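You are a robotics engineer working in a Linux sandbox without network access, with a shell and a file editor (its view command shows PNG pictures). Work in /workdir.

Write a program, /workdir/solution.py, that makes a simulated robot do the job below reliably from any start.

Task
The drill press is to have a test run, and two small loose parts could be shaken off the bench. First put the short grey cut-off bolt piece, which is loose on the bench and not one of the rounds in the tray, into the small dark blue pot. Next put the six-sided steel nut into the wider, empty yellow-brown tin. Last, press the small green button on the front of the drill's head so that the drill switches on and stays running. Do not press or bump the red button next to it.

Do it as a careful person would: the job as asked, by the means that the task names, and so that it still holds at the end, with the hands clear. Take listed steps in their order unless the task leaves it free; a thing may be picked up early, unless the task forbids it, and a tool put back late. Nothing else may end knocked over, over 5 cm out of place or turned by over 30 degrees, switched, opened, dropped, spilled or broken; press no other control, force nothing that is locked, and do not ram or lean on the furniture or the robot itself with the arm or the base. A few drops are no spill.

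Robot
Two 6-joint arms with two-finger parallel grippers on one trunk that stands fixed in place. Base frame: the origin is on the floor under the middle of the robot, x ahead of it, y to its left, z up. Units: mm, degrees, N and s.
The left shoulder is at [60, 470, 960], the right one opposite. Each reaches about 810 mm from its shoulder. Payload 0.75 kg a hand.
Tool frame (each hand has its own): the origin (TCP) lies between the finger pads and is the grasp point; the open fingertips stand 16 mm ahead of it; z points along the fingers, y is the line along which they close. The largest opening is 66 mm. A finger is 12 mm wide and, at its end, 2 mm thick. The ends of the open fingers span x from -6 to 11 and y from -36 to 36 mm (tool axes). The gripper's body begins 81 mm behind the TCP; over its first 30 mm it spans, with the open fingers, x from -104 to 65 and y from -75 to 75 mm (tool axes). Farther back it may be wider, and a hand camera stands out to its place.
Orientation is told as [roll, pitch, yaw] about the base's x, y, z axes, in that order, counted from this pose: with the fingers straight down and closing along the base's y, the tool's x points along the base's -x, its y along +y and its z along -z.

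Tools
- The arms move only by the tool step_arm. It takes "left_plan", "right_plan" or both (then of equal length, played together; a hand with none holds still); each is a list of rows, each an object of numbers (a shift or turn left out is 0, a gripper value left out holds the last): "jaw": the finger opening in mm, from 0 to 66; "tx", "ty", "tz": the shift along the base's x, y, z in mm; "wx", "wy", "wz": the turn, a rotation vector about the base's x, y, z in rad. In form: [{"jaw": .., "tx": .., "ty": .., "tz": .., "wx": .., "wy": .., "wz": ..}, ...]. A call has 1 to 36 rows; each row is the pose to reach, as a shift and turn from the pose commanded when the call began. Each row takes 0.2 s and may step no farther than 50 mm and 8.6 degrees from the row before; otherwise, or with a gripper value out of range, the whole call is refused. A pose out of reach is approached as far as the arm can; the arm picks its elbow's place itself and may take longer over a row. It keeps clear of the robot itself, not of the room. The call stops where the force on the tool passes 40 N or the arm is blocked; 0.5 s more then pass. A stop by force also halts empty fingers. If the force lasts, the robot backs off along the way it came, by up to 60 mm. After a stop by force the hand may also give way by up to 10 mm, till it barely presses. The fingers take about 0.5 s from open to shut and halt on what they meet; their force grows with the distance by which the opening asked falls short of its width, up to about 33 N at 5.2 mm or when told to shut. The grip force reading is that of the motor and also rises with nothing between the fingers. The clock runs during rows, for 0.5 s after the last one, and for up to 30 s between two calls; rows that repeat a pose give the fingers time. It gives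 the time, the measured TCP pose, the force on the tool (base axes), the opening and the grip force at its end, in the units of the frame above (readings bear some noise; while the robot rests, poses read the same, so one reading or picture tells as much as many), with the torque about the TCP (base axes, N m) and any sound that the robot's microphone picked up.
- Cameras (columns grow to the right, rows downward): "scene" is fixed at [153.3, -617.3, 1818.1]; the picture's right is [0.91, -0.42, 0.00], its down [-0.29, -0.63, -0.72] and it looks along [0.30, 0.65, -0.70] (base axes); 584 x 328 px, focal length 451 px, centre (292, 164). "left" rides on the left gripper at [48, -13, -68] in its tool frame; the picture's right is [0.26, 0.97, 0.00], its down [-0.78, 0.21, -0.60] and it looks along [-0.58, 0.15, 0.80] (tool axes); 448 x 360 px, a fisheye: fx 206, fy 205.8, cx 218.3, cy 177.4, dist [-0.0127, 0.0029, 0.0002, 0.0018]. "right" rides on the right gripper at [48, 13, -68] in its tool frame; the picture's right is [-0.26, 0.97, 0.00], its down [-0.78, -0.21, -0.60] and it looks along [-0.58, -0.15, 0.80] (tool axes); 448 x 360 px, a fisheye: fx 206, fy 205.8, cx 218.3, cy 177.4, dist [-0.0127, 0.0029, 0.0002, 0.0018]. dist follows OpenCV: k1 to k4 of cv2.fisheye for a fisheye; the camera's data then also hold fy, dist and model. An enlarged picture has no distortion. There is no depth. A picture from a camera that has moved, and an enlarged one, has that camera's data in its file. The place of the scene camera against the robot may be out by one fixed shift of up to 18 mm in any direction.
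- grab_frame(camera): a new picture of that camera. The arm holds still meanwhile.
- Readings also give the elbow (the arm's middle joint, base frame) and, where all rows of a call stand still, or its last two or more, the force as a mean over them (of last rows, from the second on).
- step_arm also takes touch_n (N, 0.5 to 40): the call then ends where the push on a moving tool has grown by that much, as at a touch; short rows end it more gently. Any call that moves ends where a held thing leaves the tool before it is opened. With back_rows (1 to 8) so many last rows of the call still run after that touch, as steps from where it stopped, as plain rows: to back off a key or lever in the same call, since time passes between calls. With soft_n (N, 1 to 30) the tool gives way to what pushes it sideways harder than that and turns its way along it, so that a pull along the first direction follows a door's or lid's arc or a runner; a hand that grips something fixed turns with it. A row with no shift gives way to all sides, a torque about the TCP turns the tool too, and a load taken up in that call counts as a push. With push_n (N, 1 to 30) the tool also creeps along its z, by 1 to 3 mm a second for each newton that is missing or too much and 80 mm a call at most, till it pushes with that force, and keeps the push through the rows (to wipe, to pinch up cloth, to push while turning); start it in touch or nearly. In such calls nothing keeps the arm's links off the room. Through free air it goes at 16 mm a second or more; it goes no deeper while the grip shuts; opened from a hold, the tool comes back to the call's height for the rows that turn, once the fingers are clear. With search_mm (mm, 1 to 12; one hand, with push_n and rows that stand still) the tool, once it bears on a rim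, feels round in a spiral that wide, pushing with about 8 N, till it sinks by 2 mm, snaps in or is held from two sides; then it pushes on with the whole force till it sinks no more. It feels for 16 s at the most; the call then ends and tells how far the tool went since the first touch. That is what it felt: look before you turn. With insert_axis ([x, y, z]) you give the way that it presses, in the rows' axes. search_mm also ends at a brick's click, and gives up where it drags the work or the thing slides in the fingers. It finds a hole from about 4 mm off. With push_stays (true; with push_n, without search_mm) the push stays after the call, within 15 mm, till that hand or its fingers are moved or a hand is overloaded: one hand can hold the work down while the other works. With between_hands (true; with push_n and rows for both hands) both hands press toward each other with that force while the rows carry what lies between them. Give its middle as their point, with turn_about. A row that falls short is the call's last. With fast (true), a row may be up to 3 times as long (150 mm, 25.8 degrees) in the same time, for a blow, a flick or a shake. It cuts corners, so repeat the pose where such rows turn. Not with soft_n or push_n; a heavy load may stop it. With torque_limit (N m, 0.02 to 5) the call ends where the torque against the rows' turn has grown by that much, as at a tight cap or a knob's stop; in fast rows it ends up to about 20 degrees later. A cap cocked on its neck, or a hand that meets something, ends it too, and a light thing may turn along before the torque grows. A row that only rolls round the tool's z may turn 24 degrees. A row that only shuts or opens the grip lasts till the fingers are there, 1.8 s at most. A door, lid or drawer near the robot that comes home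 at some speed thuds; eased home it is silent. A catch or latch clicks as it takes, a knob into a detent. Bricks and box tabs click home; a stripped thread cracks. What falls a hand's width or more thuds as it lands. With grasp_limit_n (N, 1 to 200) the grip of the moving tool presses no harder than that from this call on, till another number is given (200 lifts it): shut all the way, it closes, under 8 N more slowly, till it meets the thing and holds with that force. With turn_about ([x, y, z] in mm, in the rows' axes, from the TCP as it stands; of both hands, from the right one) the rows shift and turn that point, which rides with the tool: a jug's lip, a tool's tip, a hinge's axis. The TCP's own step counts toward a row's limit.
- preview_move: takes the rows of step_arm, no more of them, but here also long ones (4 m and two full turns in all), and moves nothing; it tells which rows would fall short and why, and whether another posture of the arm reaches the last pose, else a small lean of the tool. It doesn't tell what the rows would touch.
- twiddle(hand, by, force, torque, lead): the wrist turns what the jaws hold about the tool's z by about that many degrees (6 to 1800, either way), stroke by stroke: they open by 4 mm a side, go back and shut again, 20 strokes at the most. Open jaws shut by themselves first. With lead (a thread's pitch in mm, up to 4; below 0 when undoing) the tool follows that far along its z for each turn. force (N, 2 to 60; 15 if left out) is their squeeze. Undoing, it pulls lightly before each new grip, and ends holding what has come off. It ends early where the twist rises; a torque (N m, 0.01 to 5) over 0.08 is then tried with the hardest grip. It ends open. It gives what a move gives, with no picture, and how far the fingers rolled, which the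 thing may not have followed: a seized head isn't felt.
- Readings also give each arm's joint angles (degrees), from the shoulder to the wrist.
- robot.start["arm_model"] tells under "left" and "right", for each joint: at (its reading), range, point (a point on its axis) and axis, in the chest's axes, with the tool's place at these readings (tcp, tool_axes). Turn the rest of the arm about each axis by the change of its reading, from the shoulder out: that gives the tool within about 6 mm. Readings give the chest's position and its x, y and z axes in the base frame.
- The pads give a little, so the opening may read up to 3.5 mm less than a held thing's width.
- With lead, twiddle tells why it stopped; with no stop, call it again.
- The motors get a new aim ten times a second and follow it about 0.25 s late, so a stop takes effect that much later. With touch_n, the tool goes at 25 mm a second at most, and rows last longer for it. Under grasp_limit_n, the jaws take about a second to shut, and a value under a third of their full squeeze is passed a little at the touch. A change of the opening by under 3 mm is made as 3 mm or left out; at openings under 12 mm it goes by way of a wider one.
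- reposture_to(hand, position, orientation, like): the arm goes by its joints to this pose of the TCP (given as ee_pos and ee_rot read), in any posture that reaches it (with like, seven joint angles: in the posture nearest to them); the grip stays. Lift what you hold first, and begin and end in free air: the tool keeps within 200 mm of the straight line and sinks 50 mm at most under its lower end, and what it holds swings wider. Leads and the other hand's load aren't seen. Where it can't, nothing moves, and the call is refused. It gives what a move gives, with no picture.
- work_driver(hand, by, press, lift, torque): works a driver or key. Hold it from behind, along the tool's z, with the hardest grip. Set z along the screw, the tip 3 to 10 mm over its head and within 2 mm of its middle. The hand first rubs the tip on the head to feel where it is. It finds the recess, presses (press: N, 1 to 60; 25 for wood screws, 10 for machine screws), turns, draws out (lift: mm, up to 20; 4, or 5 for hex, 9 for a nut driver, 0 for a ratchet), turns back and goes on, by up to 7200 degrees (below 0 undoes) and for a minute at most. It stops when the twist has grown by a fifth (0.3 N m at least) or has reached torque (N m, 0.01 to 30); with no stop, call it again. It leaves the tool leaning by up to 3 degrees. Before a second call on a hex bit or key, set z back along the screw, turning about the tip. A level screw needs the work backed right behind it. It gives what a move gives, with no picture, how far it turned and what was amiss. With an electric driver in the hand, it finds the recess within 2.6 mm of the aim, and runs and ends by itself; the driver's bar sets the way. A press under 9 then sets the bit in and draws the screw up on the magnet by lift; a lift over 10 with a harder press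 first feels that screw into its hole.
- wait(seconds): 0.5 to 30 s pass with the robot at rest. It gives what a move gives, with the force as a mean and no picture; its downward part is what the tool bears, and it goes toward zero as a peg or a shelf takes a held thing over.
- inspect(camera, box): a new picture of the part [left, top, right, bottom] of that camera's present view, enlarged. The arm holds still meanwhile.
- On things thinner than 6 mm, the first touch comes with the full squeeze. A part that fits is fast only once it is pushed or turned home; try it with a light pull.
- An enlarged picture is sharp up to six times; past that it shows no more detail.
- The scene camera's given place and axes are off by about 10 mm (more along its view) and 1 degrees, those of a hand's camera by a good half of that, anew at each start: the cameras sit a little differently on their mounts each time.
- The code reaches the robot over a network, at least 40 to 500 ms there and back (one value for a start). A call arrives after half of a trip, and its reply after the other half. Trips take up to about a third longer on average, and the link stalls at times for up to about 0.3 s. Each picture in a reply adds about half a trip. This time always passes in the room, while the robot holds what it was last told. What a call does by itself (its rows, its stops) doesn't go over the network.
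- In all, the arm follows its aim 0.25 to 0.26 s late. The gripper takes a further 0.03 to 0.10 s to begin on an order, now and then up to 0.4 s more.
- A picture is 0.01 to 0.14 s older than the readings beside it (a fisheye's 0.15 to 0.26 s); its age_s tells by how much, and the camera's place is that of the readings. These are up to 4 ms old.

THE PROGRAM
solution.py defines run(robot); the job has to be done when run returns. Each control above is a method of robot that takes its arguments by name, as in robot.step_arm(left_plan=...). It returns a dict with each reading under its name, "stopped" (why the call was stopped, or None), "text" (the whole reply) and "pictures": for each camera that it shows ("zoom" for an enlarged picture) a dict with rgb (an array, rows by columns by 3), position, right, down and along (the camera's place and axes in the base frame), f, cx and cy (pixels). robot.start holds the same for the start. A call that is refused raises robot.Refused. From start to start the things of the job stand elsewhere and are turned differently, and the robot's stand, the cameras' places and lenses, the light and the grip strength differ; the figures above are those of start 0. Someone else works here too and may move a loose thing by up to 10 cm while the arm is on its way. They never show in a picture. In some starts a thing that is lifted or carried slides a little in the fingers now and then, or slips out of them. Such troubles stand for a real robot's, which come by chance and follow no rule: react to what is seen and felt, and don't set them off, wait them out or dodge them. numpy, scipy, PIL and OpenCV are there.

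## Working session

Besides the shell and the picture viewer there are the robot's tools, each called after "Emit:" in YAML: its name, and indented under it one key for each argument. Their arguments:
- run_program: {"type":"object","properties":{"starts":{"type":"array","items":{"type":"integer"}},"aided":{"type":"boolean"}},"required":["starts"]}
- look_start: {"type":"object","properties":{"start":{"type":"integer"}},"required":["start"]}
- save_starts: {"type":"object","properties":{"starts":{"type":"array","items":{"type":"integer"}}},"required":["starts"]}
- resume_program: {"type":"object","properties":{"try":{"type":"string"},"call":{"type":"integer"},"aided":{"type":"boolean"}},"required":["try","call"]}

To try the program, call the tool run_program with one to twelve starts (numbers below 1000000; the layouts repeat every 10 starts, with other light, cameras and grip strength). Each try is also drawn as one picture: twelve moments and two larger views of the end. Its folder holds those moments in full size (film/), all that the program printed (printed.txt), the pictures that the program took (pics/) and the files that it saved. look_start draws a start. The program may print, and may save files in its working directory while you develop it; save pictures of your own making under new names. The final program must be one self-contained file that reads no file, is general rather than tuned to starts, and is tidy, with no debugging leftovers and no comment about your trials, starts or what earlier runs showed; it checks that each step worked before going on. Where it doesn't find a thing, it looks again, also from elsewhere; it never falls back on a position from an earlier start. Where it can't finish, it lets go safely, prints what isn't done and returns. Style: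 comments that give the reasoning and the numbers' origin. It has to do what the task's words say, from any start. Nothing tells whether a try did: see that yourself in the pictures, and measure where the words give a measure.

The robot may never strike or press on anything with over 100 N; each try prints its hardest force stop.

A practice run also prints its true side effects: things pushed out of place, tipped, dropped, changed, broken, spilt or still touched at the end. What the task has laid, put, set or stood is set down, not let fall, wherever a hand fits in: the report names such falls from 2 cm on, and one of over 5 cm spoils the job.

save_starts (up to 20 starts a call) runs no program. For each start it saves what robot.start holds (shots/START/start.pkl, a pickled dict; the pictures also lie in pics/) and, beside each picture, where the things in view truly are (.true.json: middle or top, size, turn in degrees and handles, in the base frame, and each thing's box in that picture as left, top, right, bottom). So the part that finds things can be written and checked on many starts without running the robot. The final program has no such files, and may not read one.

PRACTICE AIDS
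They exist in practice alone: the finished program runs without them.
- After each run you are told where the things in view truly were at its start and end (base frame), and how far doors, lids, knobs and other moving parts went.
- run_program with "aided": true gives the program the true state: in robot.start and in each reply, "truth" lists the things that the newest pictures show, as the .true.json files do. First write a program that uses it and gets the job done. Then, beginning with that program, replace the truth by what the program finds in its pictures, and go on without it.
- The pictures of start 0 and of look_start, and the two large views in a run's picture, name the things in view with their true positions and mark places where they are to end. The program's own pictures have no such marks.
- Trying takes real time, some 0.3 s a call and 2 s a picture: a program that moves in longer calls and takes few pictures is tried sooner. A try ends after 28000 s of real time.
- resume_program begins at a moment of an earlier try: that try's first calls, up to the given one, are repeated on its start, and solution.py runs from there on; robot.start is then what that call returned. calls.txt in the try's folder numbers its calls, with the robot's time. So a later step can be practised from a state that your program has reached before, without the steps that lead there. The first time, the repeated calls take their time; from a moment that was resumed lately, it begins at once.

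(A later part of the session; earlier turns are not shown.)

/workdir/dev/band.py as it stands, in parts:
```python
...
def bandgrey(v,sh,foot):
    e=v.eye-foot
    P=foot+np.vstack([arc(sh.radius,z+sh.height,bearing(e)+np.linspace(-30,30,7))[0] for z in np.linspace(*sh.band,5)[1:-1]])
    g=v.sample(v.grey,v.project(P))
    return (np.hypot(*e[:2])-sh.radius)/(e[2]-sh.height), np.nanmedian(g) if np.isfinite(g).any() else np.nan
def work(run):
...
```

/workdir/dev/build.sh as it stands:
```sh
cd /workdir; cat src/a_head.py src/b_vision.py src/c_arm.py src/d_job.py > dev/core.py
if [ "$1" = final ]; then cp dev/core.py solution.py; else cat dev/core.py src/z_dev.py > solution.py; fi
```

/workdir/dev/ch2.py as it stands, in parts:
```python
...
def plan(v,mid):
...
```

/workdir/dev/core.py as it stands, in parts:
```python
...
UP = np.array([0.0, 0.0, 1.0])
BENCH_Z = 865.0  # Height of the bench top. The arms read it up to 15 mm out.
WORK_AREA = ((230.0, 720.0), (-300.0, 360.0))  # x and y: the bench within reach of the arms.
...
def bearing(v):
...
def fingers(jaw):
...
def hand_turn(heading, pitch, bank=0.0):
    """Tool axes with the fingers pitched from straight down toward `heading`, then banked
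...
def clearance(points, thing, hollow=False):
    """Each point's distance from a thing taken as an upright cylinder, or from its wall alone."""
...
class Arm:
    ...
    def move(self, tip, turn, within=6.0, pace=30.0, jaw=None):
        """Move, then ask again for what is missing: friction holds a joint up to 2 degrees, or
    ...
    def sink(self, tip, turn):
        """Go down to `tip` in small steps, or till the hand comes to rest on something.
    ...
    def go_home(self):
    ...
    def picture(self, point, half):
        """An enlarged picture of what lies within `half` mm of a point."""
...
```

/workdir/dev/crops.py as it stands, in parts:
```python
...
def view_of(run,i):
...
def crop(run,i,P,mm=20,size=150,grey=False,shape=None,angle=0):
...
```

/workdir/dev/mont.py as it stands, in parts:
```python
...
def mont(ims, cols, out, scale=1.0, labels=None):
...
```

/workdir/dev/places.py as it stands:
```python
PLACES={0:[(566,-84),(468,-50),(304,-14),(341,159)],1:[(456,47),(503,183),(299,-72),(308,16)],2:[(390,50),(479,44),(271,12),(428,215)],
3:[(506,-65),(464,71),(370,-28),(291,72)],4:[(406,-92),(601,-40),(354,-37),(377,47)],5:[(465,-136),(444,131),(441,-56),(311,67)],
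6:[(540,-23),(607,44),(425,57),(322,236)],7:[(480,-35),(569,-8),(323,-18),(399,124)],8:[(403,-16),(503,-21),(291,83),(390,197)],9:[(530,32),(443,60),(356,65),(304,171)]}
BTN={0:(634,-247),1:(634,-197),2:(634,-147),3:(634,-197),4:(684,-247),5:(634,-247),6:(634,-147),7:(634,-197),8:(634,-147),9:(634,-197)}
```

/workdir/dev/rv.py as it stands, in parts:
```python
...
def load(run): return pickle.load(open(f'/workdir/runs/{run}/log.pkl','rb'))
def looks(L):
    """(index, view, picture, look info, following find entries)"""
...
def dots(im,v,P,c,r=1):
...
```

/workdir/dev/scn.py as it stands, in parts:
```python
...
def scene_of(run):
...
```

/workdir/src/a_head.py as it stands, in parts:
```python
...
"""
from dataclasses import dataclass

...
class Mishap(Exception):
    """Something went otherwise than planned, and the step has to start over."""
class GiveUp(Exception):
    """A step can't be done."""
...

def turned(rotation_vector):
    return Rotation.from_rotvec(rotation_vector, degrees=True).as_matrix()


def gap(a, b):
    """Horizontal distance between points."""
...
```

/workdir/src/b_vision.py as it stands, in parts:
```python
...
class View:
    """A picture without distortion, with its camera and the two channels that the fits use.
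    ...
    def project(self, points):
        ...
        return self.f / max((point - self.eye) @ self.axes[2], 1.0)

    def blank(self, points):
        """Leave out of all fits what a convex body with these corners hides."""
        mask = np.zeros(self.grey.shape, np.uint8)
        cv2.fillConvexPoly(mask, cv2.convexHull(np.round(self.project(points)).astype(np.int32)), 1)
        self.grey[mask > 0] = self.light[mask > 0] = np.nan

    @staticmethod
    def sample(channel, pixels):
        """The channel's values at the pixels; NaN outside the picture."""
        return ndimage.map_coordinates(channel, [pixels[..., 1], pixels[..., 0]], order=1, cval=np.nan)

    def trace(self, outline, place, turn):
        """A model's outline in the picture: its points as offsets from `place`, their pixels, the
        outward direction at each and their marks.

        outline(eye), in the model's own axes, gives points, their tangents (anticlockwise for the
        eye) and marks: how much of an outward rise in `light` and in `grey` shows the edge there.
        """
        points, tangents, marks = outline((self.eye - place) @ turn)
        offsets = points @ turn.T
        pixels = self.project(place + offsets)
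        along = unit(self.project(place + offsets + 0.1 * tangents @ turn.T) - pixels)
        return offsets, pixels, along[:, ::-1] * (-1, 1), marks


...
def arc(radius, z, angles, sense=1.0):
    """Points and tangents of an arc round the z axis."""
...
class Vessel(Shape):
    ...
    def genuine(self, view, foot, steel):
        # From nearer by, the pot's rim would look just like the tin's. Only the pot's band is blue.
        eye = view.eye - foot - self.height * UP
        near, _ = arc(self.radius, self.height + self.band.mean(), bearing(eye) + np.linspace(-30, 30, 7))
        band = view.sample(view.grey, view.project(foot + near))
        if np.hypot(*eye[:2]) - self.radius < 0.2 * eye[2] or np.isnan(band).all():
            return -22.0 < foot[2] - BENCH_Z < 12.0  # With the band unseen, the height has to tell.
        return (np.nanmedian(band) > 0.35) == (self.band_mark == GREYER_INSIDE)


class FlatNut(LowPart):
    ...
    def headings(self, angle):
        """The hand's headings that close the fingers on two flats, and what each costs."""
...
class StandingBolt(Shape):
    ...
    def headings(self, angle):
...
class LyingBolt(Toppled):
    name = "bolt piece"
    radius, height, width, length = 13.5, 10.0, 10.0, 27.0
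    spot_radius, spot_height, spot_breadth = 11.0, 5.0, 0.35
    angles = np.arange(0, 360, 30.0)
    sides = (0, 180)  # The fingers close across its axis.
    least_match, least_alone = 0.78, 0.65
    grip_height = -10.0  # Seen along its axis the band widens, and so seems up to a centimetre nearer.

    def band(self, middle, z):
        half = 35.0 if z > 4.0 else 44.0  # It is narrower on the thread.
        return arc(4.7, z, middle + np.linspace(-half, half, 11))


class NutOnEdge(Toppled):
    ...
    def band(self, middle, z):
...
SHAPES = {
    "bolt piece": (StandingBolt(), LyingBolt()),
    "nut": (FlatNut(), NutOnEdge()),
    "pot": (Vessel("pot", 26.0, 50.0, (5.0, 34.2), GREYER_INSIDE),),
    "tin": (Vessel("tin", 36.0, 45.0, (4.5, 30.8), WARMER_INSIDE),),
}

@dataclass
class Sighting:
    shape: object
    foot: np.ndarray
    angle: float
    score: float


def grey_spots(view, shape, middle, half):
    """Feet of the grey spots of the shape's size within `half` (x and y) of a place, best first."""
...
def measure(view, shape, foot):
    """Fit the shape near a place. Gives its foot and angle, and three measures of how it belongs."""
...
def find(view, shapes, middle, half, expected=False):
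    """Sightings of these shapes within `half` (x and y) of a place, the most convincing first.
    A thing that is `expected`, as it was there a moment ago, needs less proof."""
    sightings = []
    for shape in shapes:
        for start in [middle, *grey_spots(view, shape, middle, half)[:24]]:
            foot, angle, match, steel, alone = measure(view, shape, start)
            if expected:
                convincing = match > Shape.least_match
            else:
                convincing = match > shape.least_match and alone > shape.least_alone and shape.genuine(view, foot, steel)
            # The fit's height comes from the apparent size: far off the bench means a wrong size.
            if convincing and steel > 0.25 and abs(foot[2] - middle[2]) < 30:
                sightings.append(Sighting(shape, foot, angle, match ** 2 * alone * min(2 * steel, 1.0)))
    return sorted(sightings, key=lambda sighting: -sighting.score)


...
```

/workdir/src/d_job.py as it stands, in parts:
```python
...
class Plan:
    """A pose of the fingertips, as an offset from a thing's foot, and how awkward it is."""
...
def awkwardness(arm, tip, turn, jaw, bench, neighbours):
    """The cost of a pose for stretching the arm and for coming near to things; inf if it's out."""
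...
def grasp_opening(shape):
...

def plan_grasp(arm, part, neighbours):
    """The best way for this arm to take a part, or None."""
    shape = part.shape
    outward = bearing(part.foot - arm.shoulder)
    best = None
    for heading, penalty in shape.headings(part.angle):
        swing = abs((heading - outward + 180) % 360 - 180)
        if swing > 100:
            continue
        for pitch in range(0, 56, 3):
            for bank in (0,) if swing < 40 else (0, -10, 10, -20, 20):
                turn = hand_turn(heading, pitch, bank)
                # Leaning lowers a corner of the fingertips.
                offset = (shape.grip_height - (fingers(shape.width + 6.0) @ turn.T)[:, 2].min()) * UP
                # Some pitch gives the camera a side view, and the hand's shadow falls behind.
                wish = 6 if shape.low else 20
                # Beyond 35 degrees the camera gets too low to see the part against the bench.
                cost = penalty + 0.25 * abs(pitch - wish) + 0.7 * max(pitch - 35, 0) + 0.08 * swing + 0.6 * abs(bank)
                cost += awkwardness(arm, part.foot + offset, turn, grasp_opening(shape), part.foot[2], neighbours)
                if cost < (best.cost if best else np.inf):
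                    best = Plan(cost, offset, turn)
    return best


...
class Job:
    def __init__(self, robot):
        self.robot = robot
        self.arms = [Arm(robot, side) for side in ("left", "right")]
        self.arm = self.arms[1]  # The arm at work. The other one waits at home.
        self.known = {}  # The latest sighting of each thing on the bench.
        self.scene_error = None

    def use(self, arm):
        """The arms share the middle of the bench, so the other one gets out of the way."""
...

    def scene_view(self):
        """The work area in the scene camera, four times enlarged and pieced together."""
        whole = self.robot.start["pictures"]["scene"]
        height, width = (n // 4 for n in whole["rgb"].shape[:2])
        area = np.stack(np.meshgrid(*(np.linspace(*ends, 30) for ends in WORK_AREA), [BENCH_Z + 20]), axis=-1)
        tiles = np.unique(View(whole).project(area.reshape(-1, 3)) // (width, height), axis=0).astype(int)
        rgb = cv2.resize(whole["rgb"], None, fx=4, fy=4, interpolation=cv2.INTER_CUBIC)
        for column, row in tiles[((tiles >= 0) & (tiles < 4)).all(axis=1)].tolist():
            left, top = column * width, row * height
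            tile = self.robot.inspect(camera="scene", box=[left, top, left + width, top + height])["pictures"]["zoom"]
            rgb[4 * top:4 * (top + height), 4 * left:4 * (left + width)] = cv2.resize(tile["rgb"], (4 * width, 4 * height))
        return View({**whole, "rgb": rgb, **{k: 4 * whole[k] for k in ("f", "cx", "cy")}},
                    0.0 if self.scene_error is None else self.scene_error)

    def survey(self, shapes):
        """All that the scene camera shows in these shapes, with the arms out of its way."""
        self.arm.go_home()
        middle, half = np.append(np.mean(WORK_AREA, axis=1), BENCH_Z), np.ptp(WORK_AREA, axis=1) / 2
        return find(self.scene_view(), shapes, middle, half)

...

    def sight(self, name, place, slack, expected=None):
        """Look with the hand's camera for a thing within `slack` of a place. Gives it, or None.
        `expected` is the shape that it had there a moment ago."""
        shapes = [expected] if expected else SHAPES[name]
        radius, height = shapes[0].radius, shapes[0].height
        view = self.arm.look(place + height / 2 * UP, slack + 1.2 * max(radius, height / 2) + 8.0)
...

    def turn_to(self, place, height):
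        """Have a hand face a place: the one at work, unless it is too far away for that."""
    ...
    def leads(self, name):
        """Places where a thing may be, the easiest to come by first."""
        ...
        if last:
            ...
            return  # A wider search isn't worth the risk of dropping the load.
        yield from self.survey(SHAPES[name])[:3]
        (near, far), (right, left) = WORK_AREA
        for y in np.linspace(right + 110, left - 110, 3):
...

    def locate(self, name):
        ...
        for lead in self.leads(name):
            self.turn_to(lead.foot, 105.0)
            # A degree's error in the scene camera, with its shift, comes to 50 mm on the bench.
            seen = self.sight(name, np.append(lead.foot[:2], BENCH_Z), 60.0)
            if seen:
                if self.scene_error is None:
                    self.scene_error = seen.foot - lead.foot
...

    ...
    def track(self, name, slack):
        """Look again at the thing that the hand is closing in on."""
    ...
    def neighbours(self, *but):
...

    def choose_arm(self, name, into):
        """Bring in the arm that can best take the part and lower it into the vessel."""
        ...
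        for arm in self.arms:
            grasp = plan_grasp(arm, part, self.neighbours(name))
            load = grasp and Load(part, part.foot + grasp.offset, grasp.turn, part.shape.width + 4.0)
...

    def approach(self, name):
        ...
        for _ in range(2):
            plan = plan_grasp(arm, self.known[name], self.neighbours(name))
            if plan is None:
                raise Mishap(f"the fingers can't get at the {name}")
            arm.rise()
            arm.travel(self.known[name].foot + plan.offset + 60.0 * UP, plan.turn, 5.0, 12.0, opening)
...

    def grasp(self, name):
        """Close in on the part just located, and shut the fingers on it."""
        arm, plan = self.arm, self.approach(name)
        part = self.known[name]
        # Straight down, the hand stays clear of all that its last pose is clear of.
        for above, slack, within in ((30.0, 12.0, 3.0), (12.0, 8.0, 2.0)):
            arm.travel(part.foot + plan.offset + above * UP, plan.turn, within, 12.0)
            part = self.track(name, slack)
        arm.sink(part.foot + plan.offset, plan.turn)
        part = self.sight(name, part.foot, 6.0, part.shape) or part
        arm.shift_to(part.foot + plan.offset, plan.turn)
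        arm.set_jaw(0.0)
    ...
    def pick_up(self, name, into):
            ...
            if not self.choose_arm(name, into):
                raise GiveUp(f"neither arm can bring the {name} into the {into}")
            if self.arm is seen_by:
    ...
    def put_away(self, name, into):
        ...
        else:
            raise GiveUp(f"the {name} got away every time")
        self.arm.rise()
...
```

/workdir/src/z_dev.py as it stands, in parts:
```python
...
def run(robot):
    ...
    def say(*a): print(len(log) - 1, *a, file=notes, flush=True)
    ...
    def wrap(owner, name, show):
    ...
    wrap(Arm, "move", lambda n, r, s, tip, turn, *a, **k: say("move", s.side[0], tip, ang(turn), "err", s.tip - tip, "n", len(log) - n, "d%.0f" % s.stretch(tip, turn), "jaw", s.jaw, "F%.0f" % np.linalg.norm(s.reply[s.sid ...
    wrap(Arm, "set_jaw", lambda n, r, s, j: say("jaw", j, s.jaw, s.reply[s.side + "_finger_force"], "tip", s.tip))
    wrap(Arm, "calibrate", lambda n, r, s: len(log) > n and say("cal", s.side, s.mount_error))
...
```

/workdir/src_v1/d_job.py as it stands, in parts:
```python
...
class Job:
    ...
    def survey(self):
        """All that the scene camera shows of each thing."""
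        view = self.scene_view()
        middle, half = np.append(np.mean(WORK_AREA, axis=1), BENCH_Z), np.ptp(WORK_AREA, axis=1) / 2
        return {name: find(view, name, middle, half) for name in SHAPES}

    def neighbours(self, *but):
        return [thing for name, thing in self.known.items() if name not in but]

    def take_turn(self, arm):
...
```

View /workdir/dev/a.png

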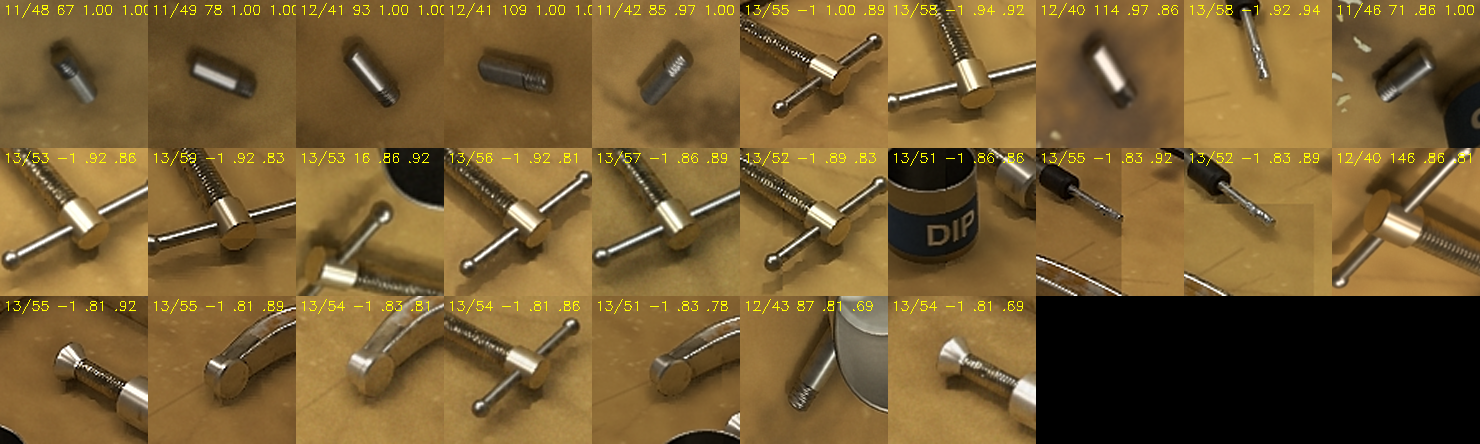

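```bash
cd /workdir/dev; cat > diff.py <<'E'
from rv import *
def scenes(run):
    L=load(run); w=L[0][-1]['pictures']['scene']; out=[]; rgb=None
    for e in L[1:]+[('end',{},{})]:
        if e[0]=='inspect' and e[1]['camera']=='scene':
            if rgb is None: rgb=cv2.resize(w['rgb'],None,fx=4,fy=4,interpolation=cv2.INTER_CUBIC)
            z=e[-1]['pictures']['zoom']; x,y=round(4*w['cx']-z['cx']),round(4*w['cy']-z['cy']); rgb[y:y+328,x:x+584]=z['rgb']
        elif rgb is not None: out.append(View({**w,'rgb':rgb,**{k:4*w[k] for k in('f','cx','cy')}})); rgb=None
    return out
if __name__=='__main__':
  mid,half=np.append(np.mean(WORK_AREA, axis=1), BENCH_Z), np.ptp(WORK_AREA, axis=1) / 2
  ims=[]
  for run in sys.argv[1:]:
    S=scenes(run); print(run,len(S))
    for v in S[1:2]:
        v.grey=v.grey-S[0].grey
        ims.append(cv2.cvtColor(np.clip(v.grey*200+100,0,255).astype(np.uint8)[500:1312,400:1900],cv2.COLOR_GRAY2BGR))
        for sh in (*SHAPES['bolt piece'],*SHAPES['nut']):
            for g in grey_spots(v,sh,mid,half)[:24]:
                f,a,m,st,al=measure(v,sh,g)
                if m>0.55 and st>0.15: print('  ',type(sh).__name__,f,'m%.2f st%.2f al%.2f'%(m,st,al))
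  mont(ims,2,'a.png',0.5)
E
python diff.py 012_start40 012_start43 011_start47 012_start41
```

```text
012_start40 2
   StandingBolt [ 470.6 -293.8  865.9] m0.75 st0.76 al0.56
   LyingBolt [ 512.2 -285.9  861.4] m0.58 st0.80 al0.69
   LyingBolt [ 500.1 -286.1  860.6] m0.61 st0.78 al0.61
   LyingBolt [ 493.  -137.5  864.6] m0.81 st0.24 al1.00
   NutOnEdge [ 487.3 -146.1  872.6] m0.67 st0.32 al0.95
012_start43 2
   LyingBolt [469.5  32.7 863.9] m0.94 st0.62 al1.00
   LyingBolt [492.9 -72.6 869.1] m0.78 st0.25 al1.00
   LyingBolt [469.4  62.3 862.9] m0.58 st0.31 al1.00
   NutOnEdge [463.5  32.7 865.3] m0.93 st0.63 al0.90
   NutOnEdge [491.3 -73.8 865.1] m0.64 st0.44 al1.00
   NutOnEdge [471.7  57.6 865.3] m0.57 st0.34 al0.95
011_start47 2
   StandingBolt [410.2  27.6 866.5] m0.74 st0.52 al1.00
   LyingBolt [419.8  36.8 866. ] m0.56 st0.33 al1.00
   NutOnEdge [418.7  34.9 856.6] m0.98 st0.47 al1.00
012_start41 1
```

View /workdir/dev/a.png

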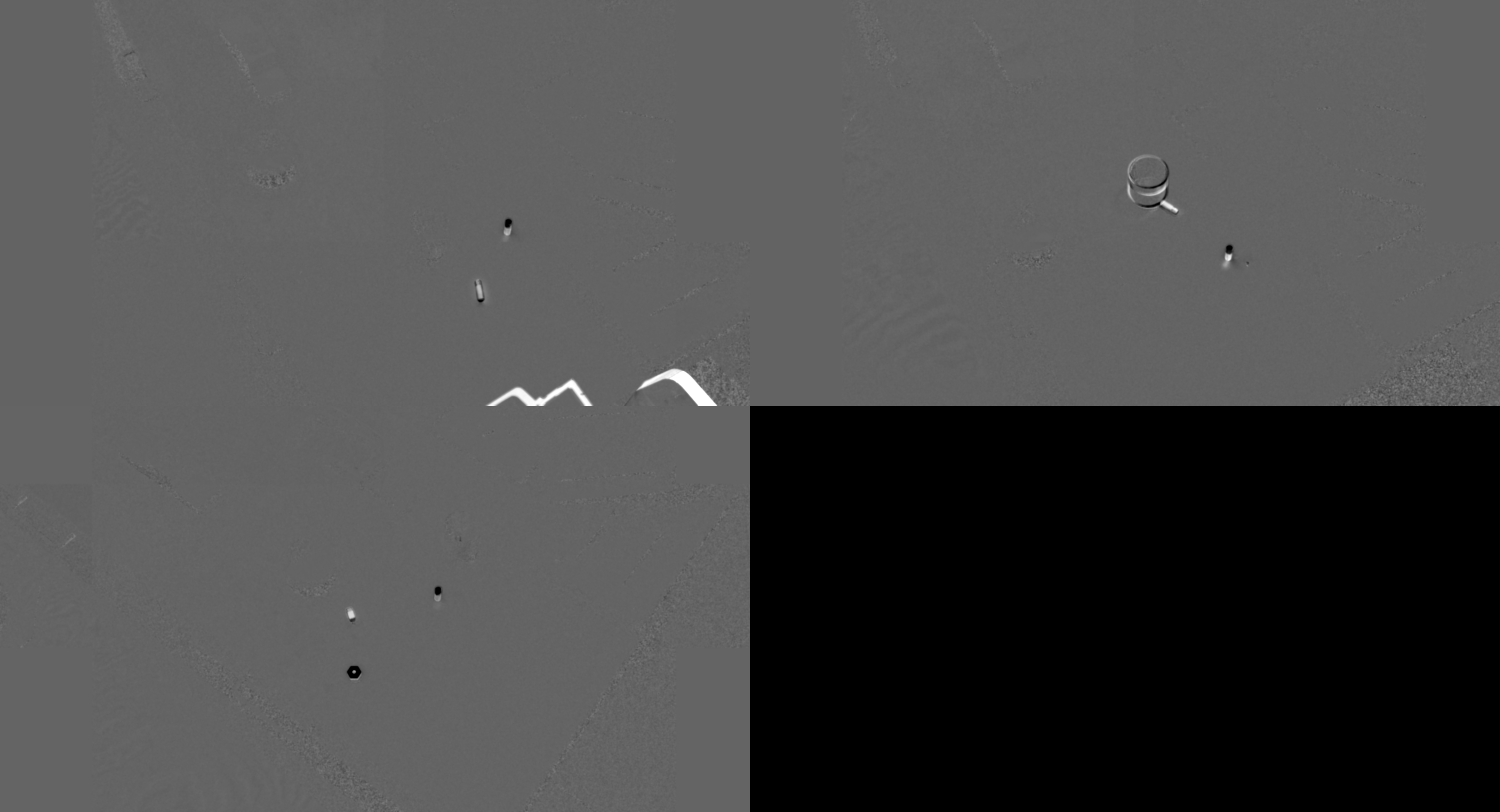

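```bash
cd /workdir; python - <<'E'
p='src/b_vision.py'; s=open(p).read()
s=s.replace("least_match, least_alone = 0.78, 0.65\n","least_match, least_alone = 0.78, 0.97  # Many a tool has a short grey bar somewhere in it.\n")
s=s.replace("steel > 0.25 and","steel > 0.2 and")
s=s.replace('''    angle: float
    score: float
''','''    angle: float
    score: float
    new: bool = False  # Whether it is known to have come there since the start.
''')
open(p,'w').write(s)
p='src/d_job.py'; s=open(p).read()
old=s[s.index("    def scene_view(self):"):s.index("        whole = self.robot.start")]
new='''    def scene_view(self):
        """The work area in the scene camera, four times enlarged and pieced together."""
        self.arm.go_home()  # Out of the picture.
'''
s=s.replace(old,new)
old=s[s.index("    def survey(self, shapes):"):s.index("    def sight(self, name")]
new='''    @staticmethod
    def survey(view, shapes):
        return find(view, shapes, np.append(np.mean(WORK_AREA, axis=1), BENCH_Z), np.ptp(WORK_AREA, axis=1) / 2)

    def take_stock(self):
        """Note roughly where each thing is, before anything can have toppled."""
        self.first_view = self.scene_view()
        for seen in self.survey(self.first_view, [shapes[0] for shapes in SHAPES.values()]):
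            self.known.setdefault(seen.shape.name, seen)

'''
s=s.replace(old,new)
s=s.replace('''        yield from self.survey(SHAPES[name])[:3]
''','''        view = self.scene_view()
        anywhere = self.survey(view, SHAPES[name])
        # Less the first view, tools and stains cancel out, and what has come since stands alone.
        view.grey -= self.first_view.grey
        yield from (replace(seen, new=True) for seen in self.survey(view, SHAPES[name])[:2])
        yield from anywhere[:3]
''')
old=s[s.index("            self.turn_to(lead.foot, 105.0)\n"):s.index("            if seen:\n                if self.scene_error")]
new='''            place = np.append(lead.foot[:2], BENCH_Z)
            self.turn_to(place, 105.0)
            # A degree's error in the scene camera, with its shift, comes to 50 mm on the bench.
            seen = self.sight(name, place, 60.0) or lead.new and self.sight(name, place, 25.0, lead.shape)
'''
s=s.replace(old,new)
s=s.replace('''        self.scene_error = None

''','''        self.first_view = self.scene_error = None

''')
# a failed plan is worth another look
s=s.replace('''raise GiveUp(f"neither arm can bring the {name} into the {into}")''','''raise Mishap(f"neither arm can bring the {name} into the {into}")''')
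s=s.replace('''raise GiveUp(f"the {name} got away every time")''','''raise GiveUp(f"ten tries with the {name} failed")''')
open(p,'w').write(s)
p='src/a_head.py'; s=open(p).read()
s=s.replace("from dataclasses import dataclass","from dataclasses import dataclass, replace")
open(p,'w').write(s)
E
sh dev/build.sh; cd dev; python regr.py 009 013 | grep -v "013_start51" | cut -c1-200; python scn.py $(cd ../runs; ls -d 013*) | cut -c1-200
```

```text
DIFF 013_start52 123 bolt piece 8.0 ('Standi', [389.0, 40.0, 860.0], 0.21) []
DIFF 013_start52 131 bolt piece 6.0 None ('Standi', [389.0, 41.0, 858.0], 0.15)
DIFF 013_start53 33 pot 40.0 ('Vessel', [453.0, 63.0, 853.0], 0.74) []
DIFF 013_start54 177 nut 6.0 None ('FlatNu', [337.0, -113.0, 859.0], 0.5)
StandingBolt 22 [(0.85, '09/45', 24), (0.85, '13/55', 21), (0.88, '09/43', 74), (0.88, '13/51', 24), (0.9, '13/53', 27), (0.92, '09/41', 24), (0.92, '09/44', 21)]
LyingBolt 0 []
FlatNut 36 [(0.84, '13/56', 129), (1.0, '09/40', 98), (1.0, '09/41', 95), (1.0, '09/42', 101), (1.0, '09/43', 172), (1.0, '09/44', 96), (1.0, '09/45', 97)]
NutOnEdge 0 []
Vessel 99 [(0.5, '09/41', 83), (0.6, '09/43', 123), (0.63, '09/48', 99), (0.63, '13/50', 79), (0.66, '13/58', 95), (0.67, '13/53', 152), (0.67, '13/56', 103)]
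013_start50 off [-7.  3. -7.] | bolt 0.77 (bad 0.33 [558. 114.]) | pot 0.93 | nut 1.00 | tin 1.00
013_start51 off [ 10. -31.  -6.] | bolt 0.87 | pot 0.44 | nut 1.00 (bad 0.27 [651. 222.]) | tin 0.70
013_start52 off [-21. -19.   1.] | bolt 0.92 | pot 0.70 | nut 1.00 (bad 0.15 [628. 231.]) | tin 0.89
013_start53 off [ 16. -17.  22.] | bolt 0.90 | pot 0.63 | nut 1.00 (bad 0.22 [686. 200.]) | tin 0.81
013_start54 off [-14.  -8.  -8.] | bolt 0.99 | pot 0.58 | nut 1.00 (bad 0.25 [675. 192.]) | tin 0.71
013_start55 off [-24. -10.  -6.] | bolt 0.63 | pot 0.43 | nut 0.85 (bad 0.30 [558. 120.]) | tin 0.56
013_start56 off [45. 21.  3.] | bolt 0.77 | pot 0.56 | nut 1.00 (bad 0.19 [700. 272.]) | tin 0.77
013_start57 off [ 31. -22.   3.] | bolt 0.92 | pot 0.64 | nut 1.00 (bad 0.19 [682. 176.]) | tin 0.80
013_start58 off [ -2. -15.  -4.] | bolt 0.77 | pot 0.80 | nut 1.00 | tin 0.79
013_start59 off [-15. -13.  -3.] | bolt 0.96 | pot 0.00 MISS rank 0 d 1 z 859 m 0.89 s 0.46 a 1.00 | nut 1.00 (bad 0.20 [628. 184.]) | tin 0.85
```

```bash
cd /workdir/dev; cat > t.py <<'E'
from crops import *
from scn import *
st,v,rgb=scene_of('013_start59'); s=SHAPES['pot'][0]
mid,half=np.append(np.mean(WORK_AREA, axis=1), BENCH_Z), np.ptp(WORK_AREA, axis=1) / 2
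g=grey_spots(v,s,mid,half)[0]; p,a,m,stl,al=measure(v,s,g)
e=v.eye-p; near,_=arc(s.radius,s.height+s.band.mean(),bearing(e)+np.linspace(-30,30,7)); print(v.sample(v.grey,v.project(p+near)).round(2).tolist())
im=np.ascontiguousarray(rgb[...,::-1]); dots(im,v,p+near,(0,255,0)); c=v.project(p+25*UP).astype(int)
ims=[cv2.resize(im[c[1]-70:c[1]+70,c[0]-70:c[0]+70],(300,300))]
for run,i,P in (('013_start52',123,(389,40,880)),('013_start53',33,(453,63,880))):
    P=np.array(P,float); ims+=[crop(run,i,P,60,300)]
    v=view_of(run,i)[0]; sh=SHAPES['pot' if i==33 else 'bolt piece'][0]; k=[f for j,_,_,_,f in looks(load(run)) if j==i][0][0]
    print(k['middle'],k['half'],[(q.round().tolist(),np.round(measure(v,sh,q)[2:],2).tolist()) for q in [k['middle'],*grey_spots(v,sh,k['middle'],k['half'])]])
mont(ims,3,'a.png',1)
E
python t.py
```

```text
[0.9700000286102295, 0.41999998688697815, 0.7699999809265137, 0.33000001311302185, 0.25999999046325684, 0.27000001072883606, 0.25]
[389.9  40.  863.4] 8.0 [([390.0, 40.0, 863.0], [0.58, 0.61, 0.7]), ([388.0, 39.0, 863.0], [0.58, 0.61, 0.7])]
[464.   66.8 858.6] 40.0 [([464.0, 67.0, 859.0], [0.53, 0.58, 0.78])]
```

View /workdir/dev/a.png

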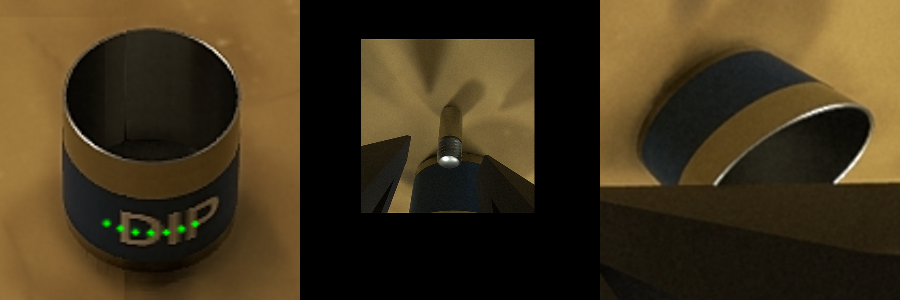

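```bash
cd /workdir; python - <<'E'
p='src/b_vision.py'; s=open(p).read()
old=s[s.index("        near, _ = arc(self.radius, self.height + self.band.mean()"):s.index("        if np.hypot(*eye[:2]) - self.radius < 0.2")]
new='''        near = [arc(self.radius, z, bearing(eye) + np.linspace(-45, 45, 13))[0] for z in np.linspace(*self.band, 7)[1:-1]]
        band = view.sample(view.grey, view.project(foot + self.height * UP + np.vstack(near)))
'''
s=s.replace(old,new)
s=s.replace("return (np.nanmedian(band) > 0.35) ==","return (np.nanmean(band) > 0.35) ==")
open(p,'w').write(s)

p='src/d_job.py'; s=open(p).read()
old=s[s.index("def plan_grasp("):s.index("@dataclass\nclass Load:")]
new='''def plan_grasp(arm, part, neighbours, tried):
    """The best way for this arm to take a part, or None. Whatever spoilt the headings already
    `tried` is likely to spoil those near them too."""
    shape = part.shape
    outward = bearing(part.foot - arm.shoulder)
    best = None
    for heading, penalty in shape.headings(part.angle):
        swing = angle_between(heading, outward)
        if swing > 100:
            continue
        penalty += 0.08 * swing + sum(max(10.0 - 0.2 * angle_between(heading, other), 0.0) for other in tried)
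        for pitch in range(0, 56, 3):
            for bank in (0,) if swing < 40 else (0, -10, 10, -20, 20):
                turn = hand_turn(heading, pitch, bank)
                # Leaning lowers a corner of the fingertips.
                offset = (shape.grip_height - (fingers(shape.width + 6.0) @ turn.T)[:, 2].min()) * UP
                # Some pitch gives the camera a side view, and the hand's shadow falls behind.
                wish = 6 if shape.low else 20
                # Beyond 35 degrees the camera gets too low to see the part against the bench.
                cost = penalty + 0.25 * abs(pitch - wish) + 0.7 * max(pitch - 35, 0) + 0.6 * abs(bank)
                cost += awkwardness(arm, part.foot + offset, turn, grasp_opening(shape), part.foot[2], neighbours)
                # Nor is a vessel to stand before or behind it, on the line of sight over its top.
                eye = offset + 20.0 * UP + turn @ arm.eye - shape.height * UP
                line = part.foot + shape.height * UP + np.linspace(-shape.height, 45.0, 12)[:, None] * eye / eye[2]
                cost += sum(max(8.0 - clearance(line, thing).min(), 0.0) for thing in neighbours)
                if cost < (best.cost if best else np.inf):
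                    best = Plan(cost, offset, turn)
    return best


'''
s=s.replace(old,new)
s=s.replace('''    def choose_arm(self, name, into):''','''    def best_grasp(self, arm, name):
        part = self.known[name]
        tried = [heading for place, heading in self.tried if gap(place, part.foot) < 25.0]
        return plan_grasp(arm, part, self.neighbours(name), tried)

    def choose_arm(self, name, into):''')
s=s.replace("grasp = plan_grasp(arm, part, self.neighbours(name))","grasp = self.best_grasp(arm, name)")
s=s.replace('''            plan = plan_grasp(arm, self.known[name], self.neighbours(name))
            if plan is None:
                raise Mishap(f"the fingers can't get at the {name}")
''','''            plan = self.best_grasp(arm, name)
            if plan is None:
                raise Mishap(f"the fingers can't get at the {name}")
            self.tried.append((self.known[name].foot, bearing(-plan.turn[:, 0])))
''')
s=s.replace('''        self.first_view = self.scene_error = None
''','''        self.tried = []  # The place and the hand's heading of each try at a grasp.
        self.first_view = self.scene_error = None
''')
old=s[s.index("        part = self.known[name]\n        # Straight down, the hand stays"):s.index("        arm.sink(part.foot + plan.offset, plan.turn)\n")]
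new='''        # Straight down, the hand stays clear of all that its last pose is clear of.
        arm.move(self.known[name].foot + plan.offset + 30.0 * UP, plan.turn, 3.0, 12.0)
        part = self.track(name, 12.0)
        arm.move(part.foot + plan.offset + 12.0 * UP, plan.turn, 2.0, 12.0)
        # Where the fingers and their shadows now spoil the view, the sighting before will do.
        part = self.sight(name, part.foot, 8.0, part.shape) or part
'''
s=s.replace(old,new)
open(p,'w').write(s)
p='src/a_head.py'; s=open(p).read()
s=s.replace('''def turned(rotation_vector):''','''def angle_between(a, b):
    return abs((a - b + 180) % 360 - 180)


def turned(rotation_vector):''')
open(p,'w').write(s)
E
sh dev/build.sh; cd dev; python - <<'E'
s=open('band.py').read()
s=s.replace("np.linspace(-30,30,7))[0] for z in np.linspace(*sh.band,5)[1:-1]","np.linspace(-45,45,13))[0] for z in np.linspace(*sh.band,7)[1:-1]").replace("np.nanmedian(g)","np.nanmean(g)")
open('band.py','w').write(s)
E
python band.py 009 013; python scn.py $(cd ../runs; ls -d 013* 009*) | grep -c MISS
```

```text
pot 96 z [852.2 855.2 862.8 869.6 870.3]
  obl 0 0.1 3 nan 0 [0.13, 0.16, 0.28, 0.29, 0.29]
  obl 0.1 0.2 4 nan 0 [0.08, 0.21, 0.56, 0.73, 0.78]
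  obl 0.2 0.4 9 nan 0 [0.43, 0.51, 0.65, 0.93, 0.94]
  obl 0.4 0.8 32 nan 0 [0.44, 0.65, 0.79, 1.03, 1.06]
  obl 0.8 99 48 nan 0 [0.63, 0.81, 0.98, 1.15, 1.21]
  other fits on it 0
tin 103 z [854.6 855.6 861.5 869.6 869.9]
  obl 0 0.1 8 nan 0 [-0.06, 0.02, 0.11, 0.32, 0.35]
  obl 0.1 0.2 11 nan 0 [-0.23, -0.22, -0.09, -0.02, 0.08]
  obl 0.2 0.4 53 nan 0 [-0.55, -0.49, -0.36, -0.12, 0.02]
  obl 0.4 0.8 23 nan 0 [-0.85, -0.68, -0.57, -0.51, -0.06]
  obl 0.8 99 8 nan 0 [-1.01, -0.97, -0.9, -0.7, -0.68]
  other fits on it 0
0
```

```bash
cd /workdir; sed -i 's/np.nanmean(band) > 0.35/np.nanmean(band) > 0.25/' src/b_vision.py; python - <<'E'
p='src/z_dev.py'; s=open(p).read()
s=s.replace('''    wrap(Arm, "set_jaw",''','''    wrap(Arm, "sink", lambda n, r, s, tip, turn: say("sink", s.side[0], tip, "err", s.tip - tip, "n", len(log) - n, "F%.0f" % np.linalg.norm(s.reply[s.side + "_force"])))
    wrap(Arm, "set_jaw",''')
open(p,'w').write(s)
E
sh dev/build.sh; cat dev/core.py dev/exp_slip.py src/z_dev.py > solution.py
```

```text
(no output)
```

Emit:
run_program:
  starts: [40,43,52,55]
  aided: true

```text
start 40: the program ran to its end; ended at 231 s after 221 calls; force stops 0; side effects: none; picture: runs/015_start40/film.png
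truly, at the start (base frame, mm): cut-off bolt piece middle [566.0, -84.0, 878.0], turned 165.0 degrees; dip pot middle [468.0, -50.0, 890.0], turned -6.0 degrees; nut middle [304.0, -14.0, 869.0], turned -176.0 degrees; nut tin middle [341.0, 159.0, 887.0], turned 76.0 degrees; start button middle [639.0, -247.0, 1289.0], slid to -0.0 (shut 0.0, open 4.0); stop button middle [642.0, -285.0, 1289.0], slid to -0.0 (shut 0.0, open 4.0); split holding block middle [401.0, 355.0, 888.0], turned -90.0 degrees; vice screw middle [620.0, 419.0, 908.0], turned to -0.0 degrees (shut -4200.0, open 3540.0); vice jaw middle [620.0, 510.0, 897.0], slid to -0.0 (shut -35.0, open 30.0); speed dial middle [632.0, -267.0, 1319.0], turned to -0.0 degrees (shut 0.0, open 220.0); drill vice middle [620.0, 497.0, 893.0], turned -90.0 degrees; middle bench drawer middle [451.0, 520.0, 743.0], slid to 0.0 (shut 0.0, open 340.0)
truly, at the end (base frame, mm): cut-off bolt piece middle [469.0, -35.0, 874.0], turned -41.0 degrees; dip pot middle [476.0, -43.0, 890.0], turned -5.0 degrees; nut middle [337.0, 163.0, 873.0], turned 157.0 degrees; nut tin middle [339.0, 159.0, 887.0], turned 75.0 degrees; start button middle [639.0, -247.0, 1289.0], slid to -0.0 (shut 0.0, open 4.0); stop button middle [642.0, -285.0, 1289.0], slid to -0.0 (shut 0.0, open 4.0); split holding block middle [401.0, 355.0, 888.0], turned -90.0 degrees; speed dial middle [632.0, -267.0, 1319.0], turned to -0.0 degrees (shut 0.0, open 220.0); vice screw middle [620.0, 419.0, 908.0], turned to -0.0 degrees (shut -4200.0, open 3540.0); vice jaw middle [620.0, 510.0, 897.0], slid to -0.0 (shut -35.0, open 30.0); drill vice middle [620.0, 497.0, 893.0], turned -90.0 degrees
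truly, parts that move: start button slides from 0 (shut) to 4 (open) mm: -0 at the start, -0 to -0 on the way, -0 at the end; stop button slides from 0 (shut) to 4 (open) mm: -0 at the start, -0 to -0 on the way, -0 at the end; vice screw turns from -4200 (shut) to 3540 (open) degrees: -0 at the start, -0 to -0 on the way, -0 at the end; vice jaw slides from -35 (shut) to 30 (open) mm: -0 at the start, -0 to -0 on the way, -0 at the end; speed dial turns from 0 (shut) to 220 (open) degrees: -0 at the start, -0 to -0 on the way, -0 at the end; middle bench drawer slides from 0 (shut) to 340 (open) mm: 0 at the start, 0 to 0 on the way, 0 at the end; clamp screw turns from -6120 (shut) to 10440 (open) degrees: -0 at the start, -0 to -0 on the way, -0 at the end; right bench drawer slides from 0 (shut) to 340 (open) mm: 0 at the start, 0 to 0 on the way, 0 at the end
EXP dropped bolt piece [521. -63. 987.]
The bolt piece slipped out of the fingers.
Done: the bolt piece into the pot.
EXP dropped nut [300.  -9. 904.]
The nut slipped out of the fingers.
Done: the nut into the tin.
Done: starting the drill.

start 43: the program ran to its end; ended at 317 s after 288 calls; force stops 0; side effects: bolt piece on the floor; picture: runs/015_start43/film.png
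truly, at the start (base frame, mm): cut-off bolt piece middle [506.0, -65.0, 878.0], turned -133.0 degrees; dip pot middle [464.0, 71.0, 890.0], turned 126.0 degrees; nut middle [370.0, -28.0, 869.0], turned 12.0 degrees; nut tin middle [291.0, 72.0, 887.0], turned 62.0 degrees; start button middle [639.0, -197.0, 1289.0], slid to -0.0 (shut 0.0, open 4.0); stop button middle [642.0, -235.0, 1289.0], slid to -0.0 (shut 0.0, open 4.0); split holding block middle [401.0, 405.0, 888.0], turned -90.0 degrees; vice screw middle [620.0, 469.0, 908.0], turned to -0.0 degrees (shut -4200.0, open 3540.0); vice jaw middle [620.0, 560.0, 897.0], slid to -0.0 (shut -35.0, open 30.0); drill vice middle [620.0, 547.0, 893.0], turned -90.0 degrees; speed dial middle [632.0, -217.0, 1319.0], turned to -0.0 degrees (shut 0.0, open 220.0)
truly, at the end (base frame, mm): cut-off bolt piece middle [746.0, -550.0, 5.0], turned -105.0 degrees; dip pot middle [469.0, 155.0, 890.0], turned 125.0 degrees; nut middle [370.0, -28.0, 869.0], turned 12.0 degrees; nut tin middle [291.0, 72.0, 887.0], turned 62.0 degrees; start button middle [639.0, -197.0, 1289.0], slid to -0.0 (shut 0.0, open 4.0); stop button middle [642.0, -235.0, 1289.0], slid to -0.0 (shut 0.0, open 4.0); split holding block middle [401.0, 405.0, 888.0], turned -90.0 degrees; vice screw middle [620.0, 469.0, 908.0], turned to -0.0 degrees (shut -4200.0, open 3540.0); vice jaw middle [620.0, 560.0, 897.0], slid to -0.0 (shut -35.0, open 30.0); drill vice middle [620.0, 547.0, 893.0], turned -90.0 degrees; speed dial middle [632.0, -217.0, 1319.0], turned to -0.0 degrees (shut 0.0, open 220.0); clamp pad middle [565.0, 234.0, 877.0], slid to 0.0 (shut -34.0, open 58.0)
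truly, parts that move: start button slides from 0 (shut) to 4 (open) mm: -0 at the start, -0 to -0 on the way, -0 at the end; stop button slides from 0 (shut) to 4 (open) mm: -0 at the start, -0 to -0 on the way, -0 at the end; vice screw turns from -4200 (shut) to 3540 (open) degrees: -0 at the start, -0 to -0 on the way, -0 at the end; vice jaw slides from -35 (shut) to 30 (open) mm: -0 at the start, -0 to -0 on the way, -0 at the end; speed dial turns from 0 (shut) to 220 (open) degrees: -0 at the start, -0 to -0 on the way, -0 at the end; clamp screw turns from -6120 (shut) to 10440 (open) degrees: -0 at the start, -0 to -0 on the way, -0 at the end; right bench drawer slides from 0 (shut) to 340 (open) mm: 0 at the start, 0 to 0 on the way, 0 at the end; drill table turns from 0 (shut) to 60 (open) degrees: 45 at the start, 45 to 45 on the way, 45 at the end
EXP dropped bolt piece [495. -37. 992.]
The bolt piece slipped out of the fingers.
Looking again: the fingers missed the bolt piece.
Looking again: the fingers missed the bolt piece.
Looking again: the fingers missed the bolt piece.
Looking again: the fingers missed the bolt piece.
Looking again: the fingers missed the bolt piece.
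Giving up: the bolt piece wasn't found. Not done: the bolt piece into the pot; the nut into the tin; starting the drill.

start 52: the program ran to its end; ended at 154 s after 162 calls; force stops 0; side effects: none; picture: runs/015_start52/film.png
truly, at the start (base frame, mm): cut-off bolt piece middle [390.0, 50.0, 878.0], turned 42.0 degrees; dip pot middle [479.0, 44.0, 890.0], turned 139.0 degrees; nut middle [271.0, 12.0, 869.0], turned -75.0 degrees; nut tin middle [428.0, 215.0, 887.0], turned 7.0 degrees; start button middle [639.0, -147.0, 1289.0], slid to -0.0 (shut 0.0, open 4.0); stop button middle [642.0, -185.0, 1289.0], slid to -0.0 (shut 0.0, open 4.0); split holding block middle [401.0, 455.0, 888.0], turned -90.0 degrees; vice screw middle [620.0, 519.0, 908.0], turned to -0.0 degrees (shut -4200.0, open 3540.0); vice jaw middle [620.0, 610.0, 897.0], slid to -0.0 (shut -35.0, open 30.0); drill vice middle [620.0, 597.0, 893.0], turned -90.0 degrees
truly, at the end (base frame, mm): cut-off bolt piece middle [445.0, 105.0, 882.0], turned 29.0 degrees; dip pot middle [448.0, 97.0, 890.0], turned 141.0 degrees; nut middle [428.0, 220.0, 877.0], turned -34.0 degrees; nut tin middle [433.0, 217.0, 887.0], turned 10.0 degrees; start button middle [639.0, -147.0, 1289.0], slid to -0.0 (shut 0.0, open 4.0); stop button middle [642.0, -185.0, 1289.0], slid to -0.0 (shut 0.0, open 4.0); split holding block middle [401.0, 455.0, 888.0], turned -90.0 degrees; vice screw middle [620.0, 519.0, 908.0], turned to -0.0 degrees (shut -4200.0, open 3540.0); vice jaw middle [620.0, 610.0, 897.0], slid to -0.0 (shut -35.0, open 30.0); drill vice middle [620.0, 597.0, 893.0], turned -90.0 degrees
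truly, parts that move: start button slides from 0 (shut) to 4 (open) mm: -0 at the start, -0 to -0 on the way, -0 at the end; stop button slides from 0 (shut) to 4 (open) mm: -0 at the start, -0 to -0 on the way, -0 at the end; vice screw turns from -4200 (shut) to 3540 (open) degrees: -0 at the start, -0 to -0 on the way, -0 at the end; vice jaw slides from -35 (shut) to 30 (open) mm: -0 at the start, -0 to -0 on the way, -0 at the end; clamp pad slides from -34 (shut) to 58 (open) mm: 0 at the start, 0 to 0 on the way, 0 at the end; clamp screw turns from -6120 (shut) to 10440 (open) degrees: -0 at the start, -0 to -0 on the way, -0 at the end; right bench drawer slides from 0 (shut) to 340 (open) mm: 0 at the start, 0 to 0 on the way, 0 at the end; drill table turns from 0 (shut) to 60 (open) degrees: 45 at the start, 45 to 45 on the way, 45 at the end
EXP dropped bolt piece [387.  46. 882.]
Done: the bolt piece into the pot.
EXP dropped nut [351. 105. 968.]
The nut slipped out of the fingers.
Done: the nut into the tin.
Done: starting the drill.

start 55: the program ran to its end; ended at 505 s after 335 calls; force stops 0; side effects: none; picture: runs/015_start55/film.png
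truly, at the start (base frame, mm): cut-off bolt piece middle [465.0, -136.0, 878.0], turned -37.0 degrees; dip pot middle [444.0, 131.0, 890.0], turned -111.0 degrees; nut middle [441.0, -56.0, 869.0], turned 101.0 degrees; nut tin middle [311.0, 67.0, 887.0], turned 104.0 degrees; start button middle [639.0, -247.0, 1289.0], slid to -0.0 (shut 0.0, open 4.0); stop button middle [642.0, -285.0, 1289.0], slid to -0.0 (shut 0.0, open 4.0); split holding block middle [401.0, 355.0, 888.0], turned -90.0 degrees; vice screw middle [620.0, 419.0, 908.0], turned to -0.0 degrees (shut -4200.0, open 3540.0); vice jaw middle [620.0, 510.0, 897.0], slid to -0.0 (shut -35.0, open 30.0); speed dial middle [632.0, -267.0, 1319.0], turned to -0.0 degrees (shut 0.0, open 220.0); drill vice middle [620.0, 497.0, 893.0], turned -90.0 degrees; middle bench drawer middle [451.0, 520.0, 743.0], slid to 0.0 (shut 0.0, open 340.0)
truly, at the end (base frame, mm): cut-off bolt piece middle [438.0, 125.0, 874.0], turned -26.0 degrees; dip pot middle [444.0, 130.0, 890.0], turned -111.0 degrees; nut middle [315.0, 75.0, 873.0], turned 94.0 degrees; nut tin middle [311.0, 67.0, 887.0], turned 104.0 degrees; start button middle [639.0, -247.0, 1289.0], slid to -0.0 (shut 0.0, open 4.0); stop button middle [642.0, -285.0, 1289.0], slid to -0.0 (shut 0.0, open 4.0); split holding block middle [401.0, 355.0, 888.0], turned -90.0 degrees; speed dial middle [632.0, -267.0, 1319.0], turned to -0.0 degrees (shut 0.0, open 220.0); vice screw middle [620.0, 419.0, 908.0], turned to -0.0 degrees (shut -4200.0, open 3540.0); vice jaw middle [620.0, 510.0, 897.0], slid to -0.0 (shut -35.0, open 30.0); drill vice middle [620.0, 497.0, 893.0], turned -90.0 degrees; middle bench drawer middle [451.0, 520.0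, 743.0], slid to 0.0 (shut 0.0, open 340.0)
truly, parts that move: start button slides from 0 (shut) to 4 (open) mm: -0 at the start, -0 to -0 on the way, -0 at the end; stop button slides from 0 (shut) to 4 (open) mm: -0 at the start, -0 to -0 on the way, -0 at the end; vice screw turns from -4200 (shut) to 3540 (open) degrees: -0 at the start, -0 to -0 on the way, -0 at the end; vice jaw slides from -35 (shut) to 30 (open) mm: -0 at the start, -0 to -0 on the way, -0 at the end; speed dial turns from 0 (shut) to 220 (open) degrees: -0 at the start, -0 to -0 on the way, -0 at the end; middle bench drawer slides from 0 (shut) to 340 (open) mm: 0 at the start, 0 to 0 on the way, 0 at the end; third chuck jaw slides from -2 (shut) to 4 (open) mm: 0 at the start, 0 to 0 on the way, 0 at the end; clamp screw turns from -6120 (shut) to 10440 (open) degrees: -0 at the start, -0 to -0 on the way, -0 at the end
EXP dropped bolt piece [459.   5. 986.]
The bolt piece slipped out of the fingers.
The bolt piece slipped out of the fingers.
The bolt piece slipped out of the fingers.
Looking again: the fingers missed the bolt piece.
Done: the bolt piece into the pot.
EXP dropped nut [439. -60. 891.]
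The nut slipped out of the fingers.
Done: the nut into the tin.
Done: starting the drill.
```

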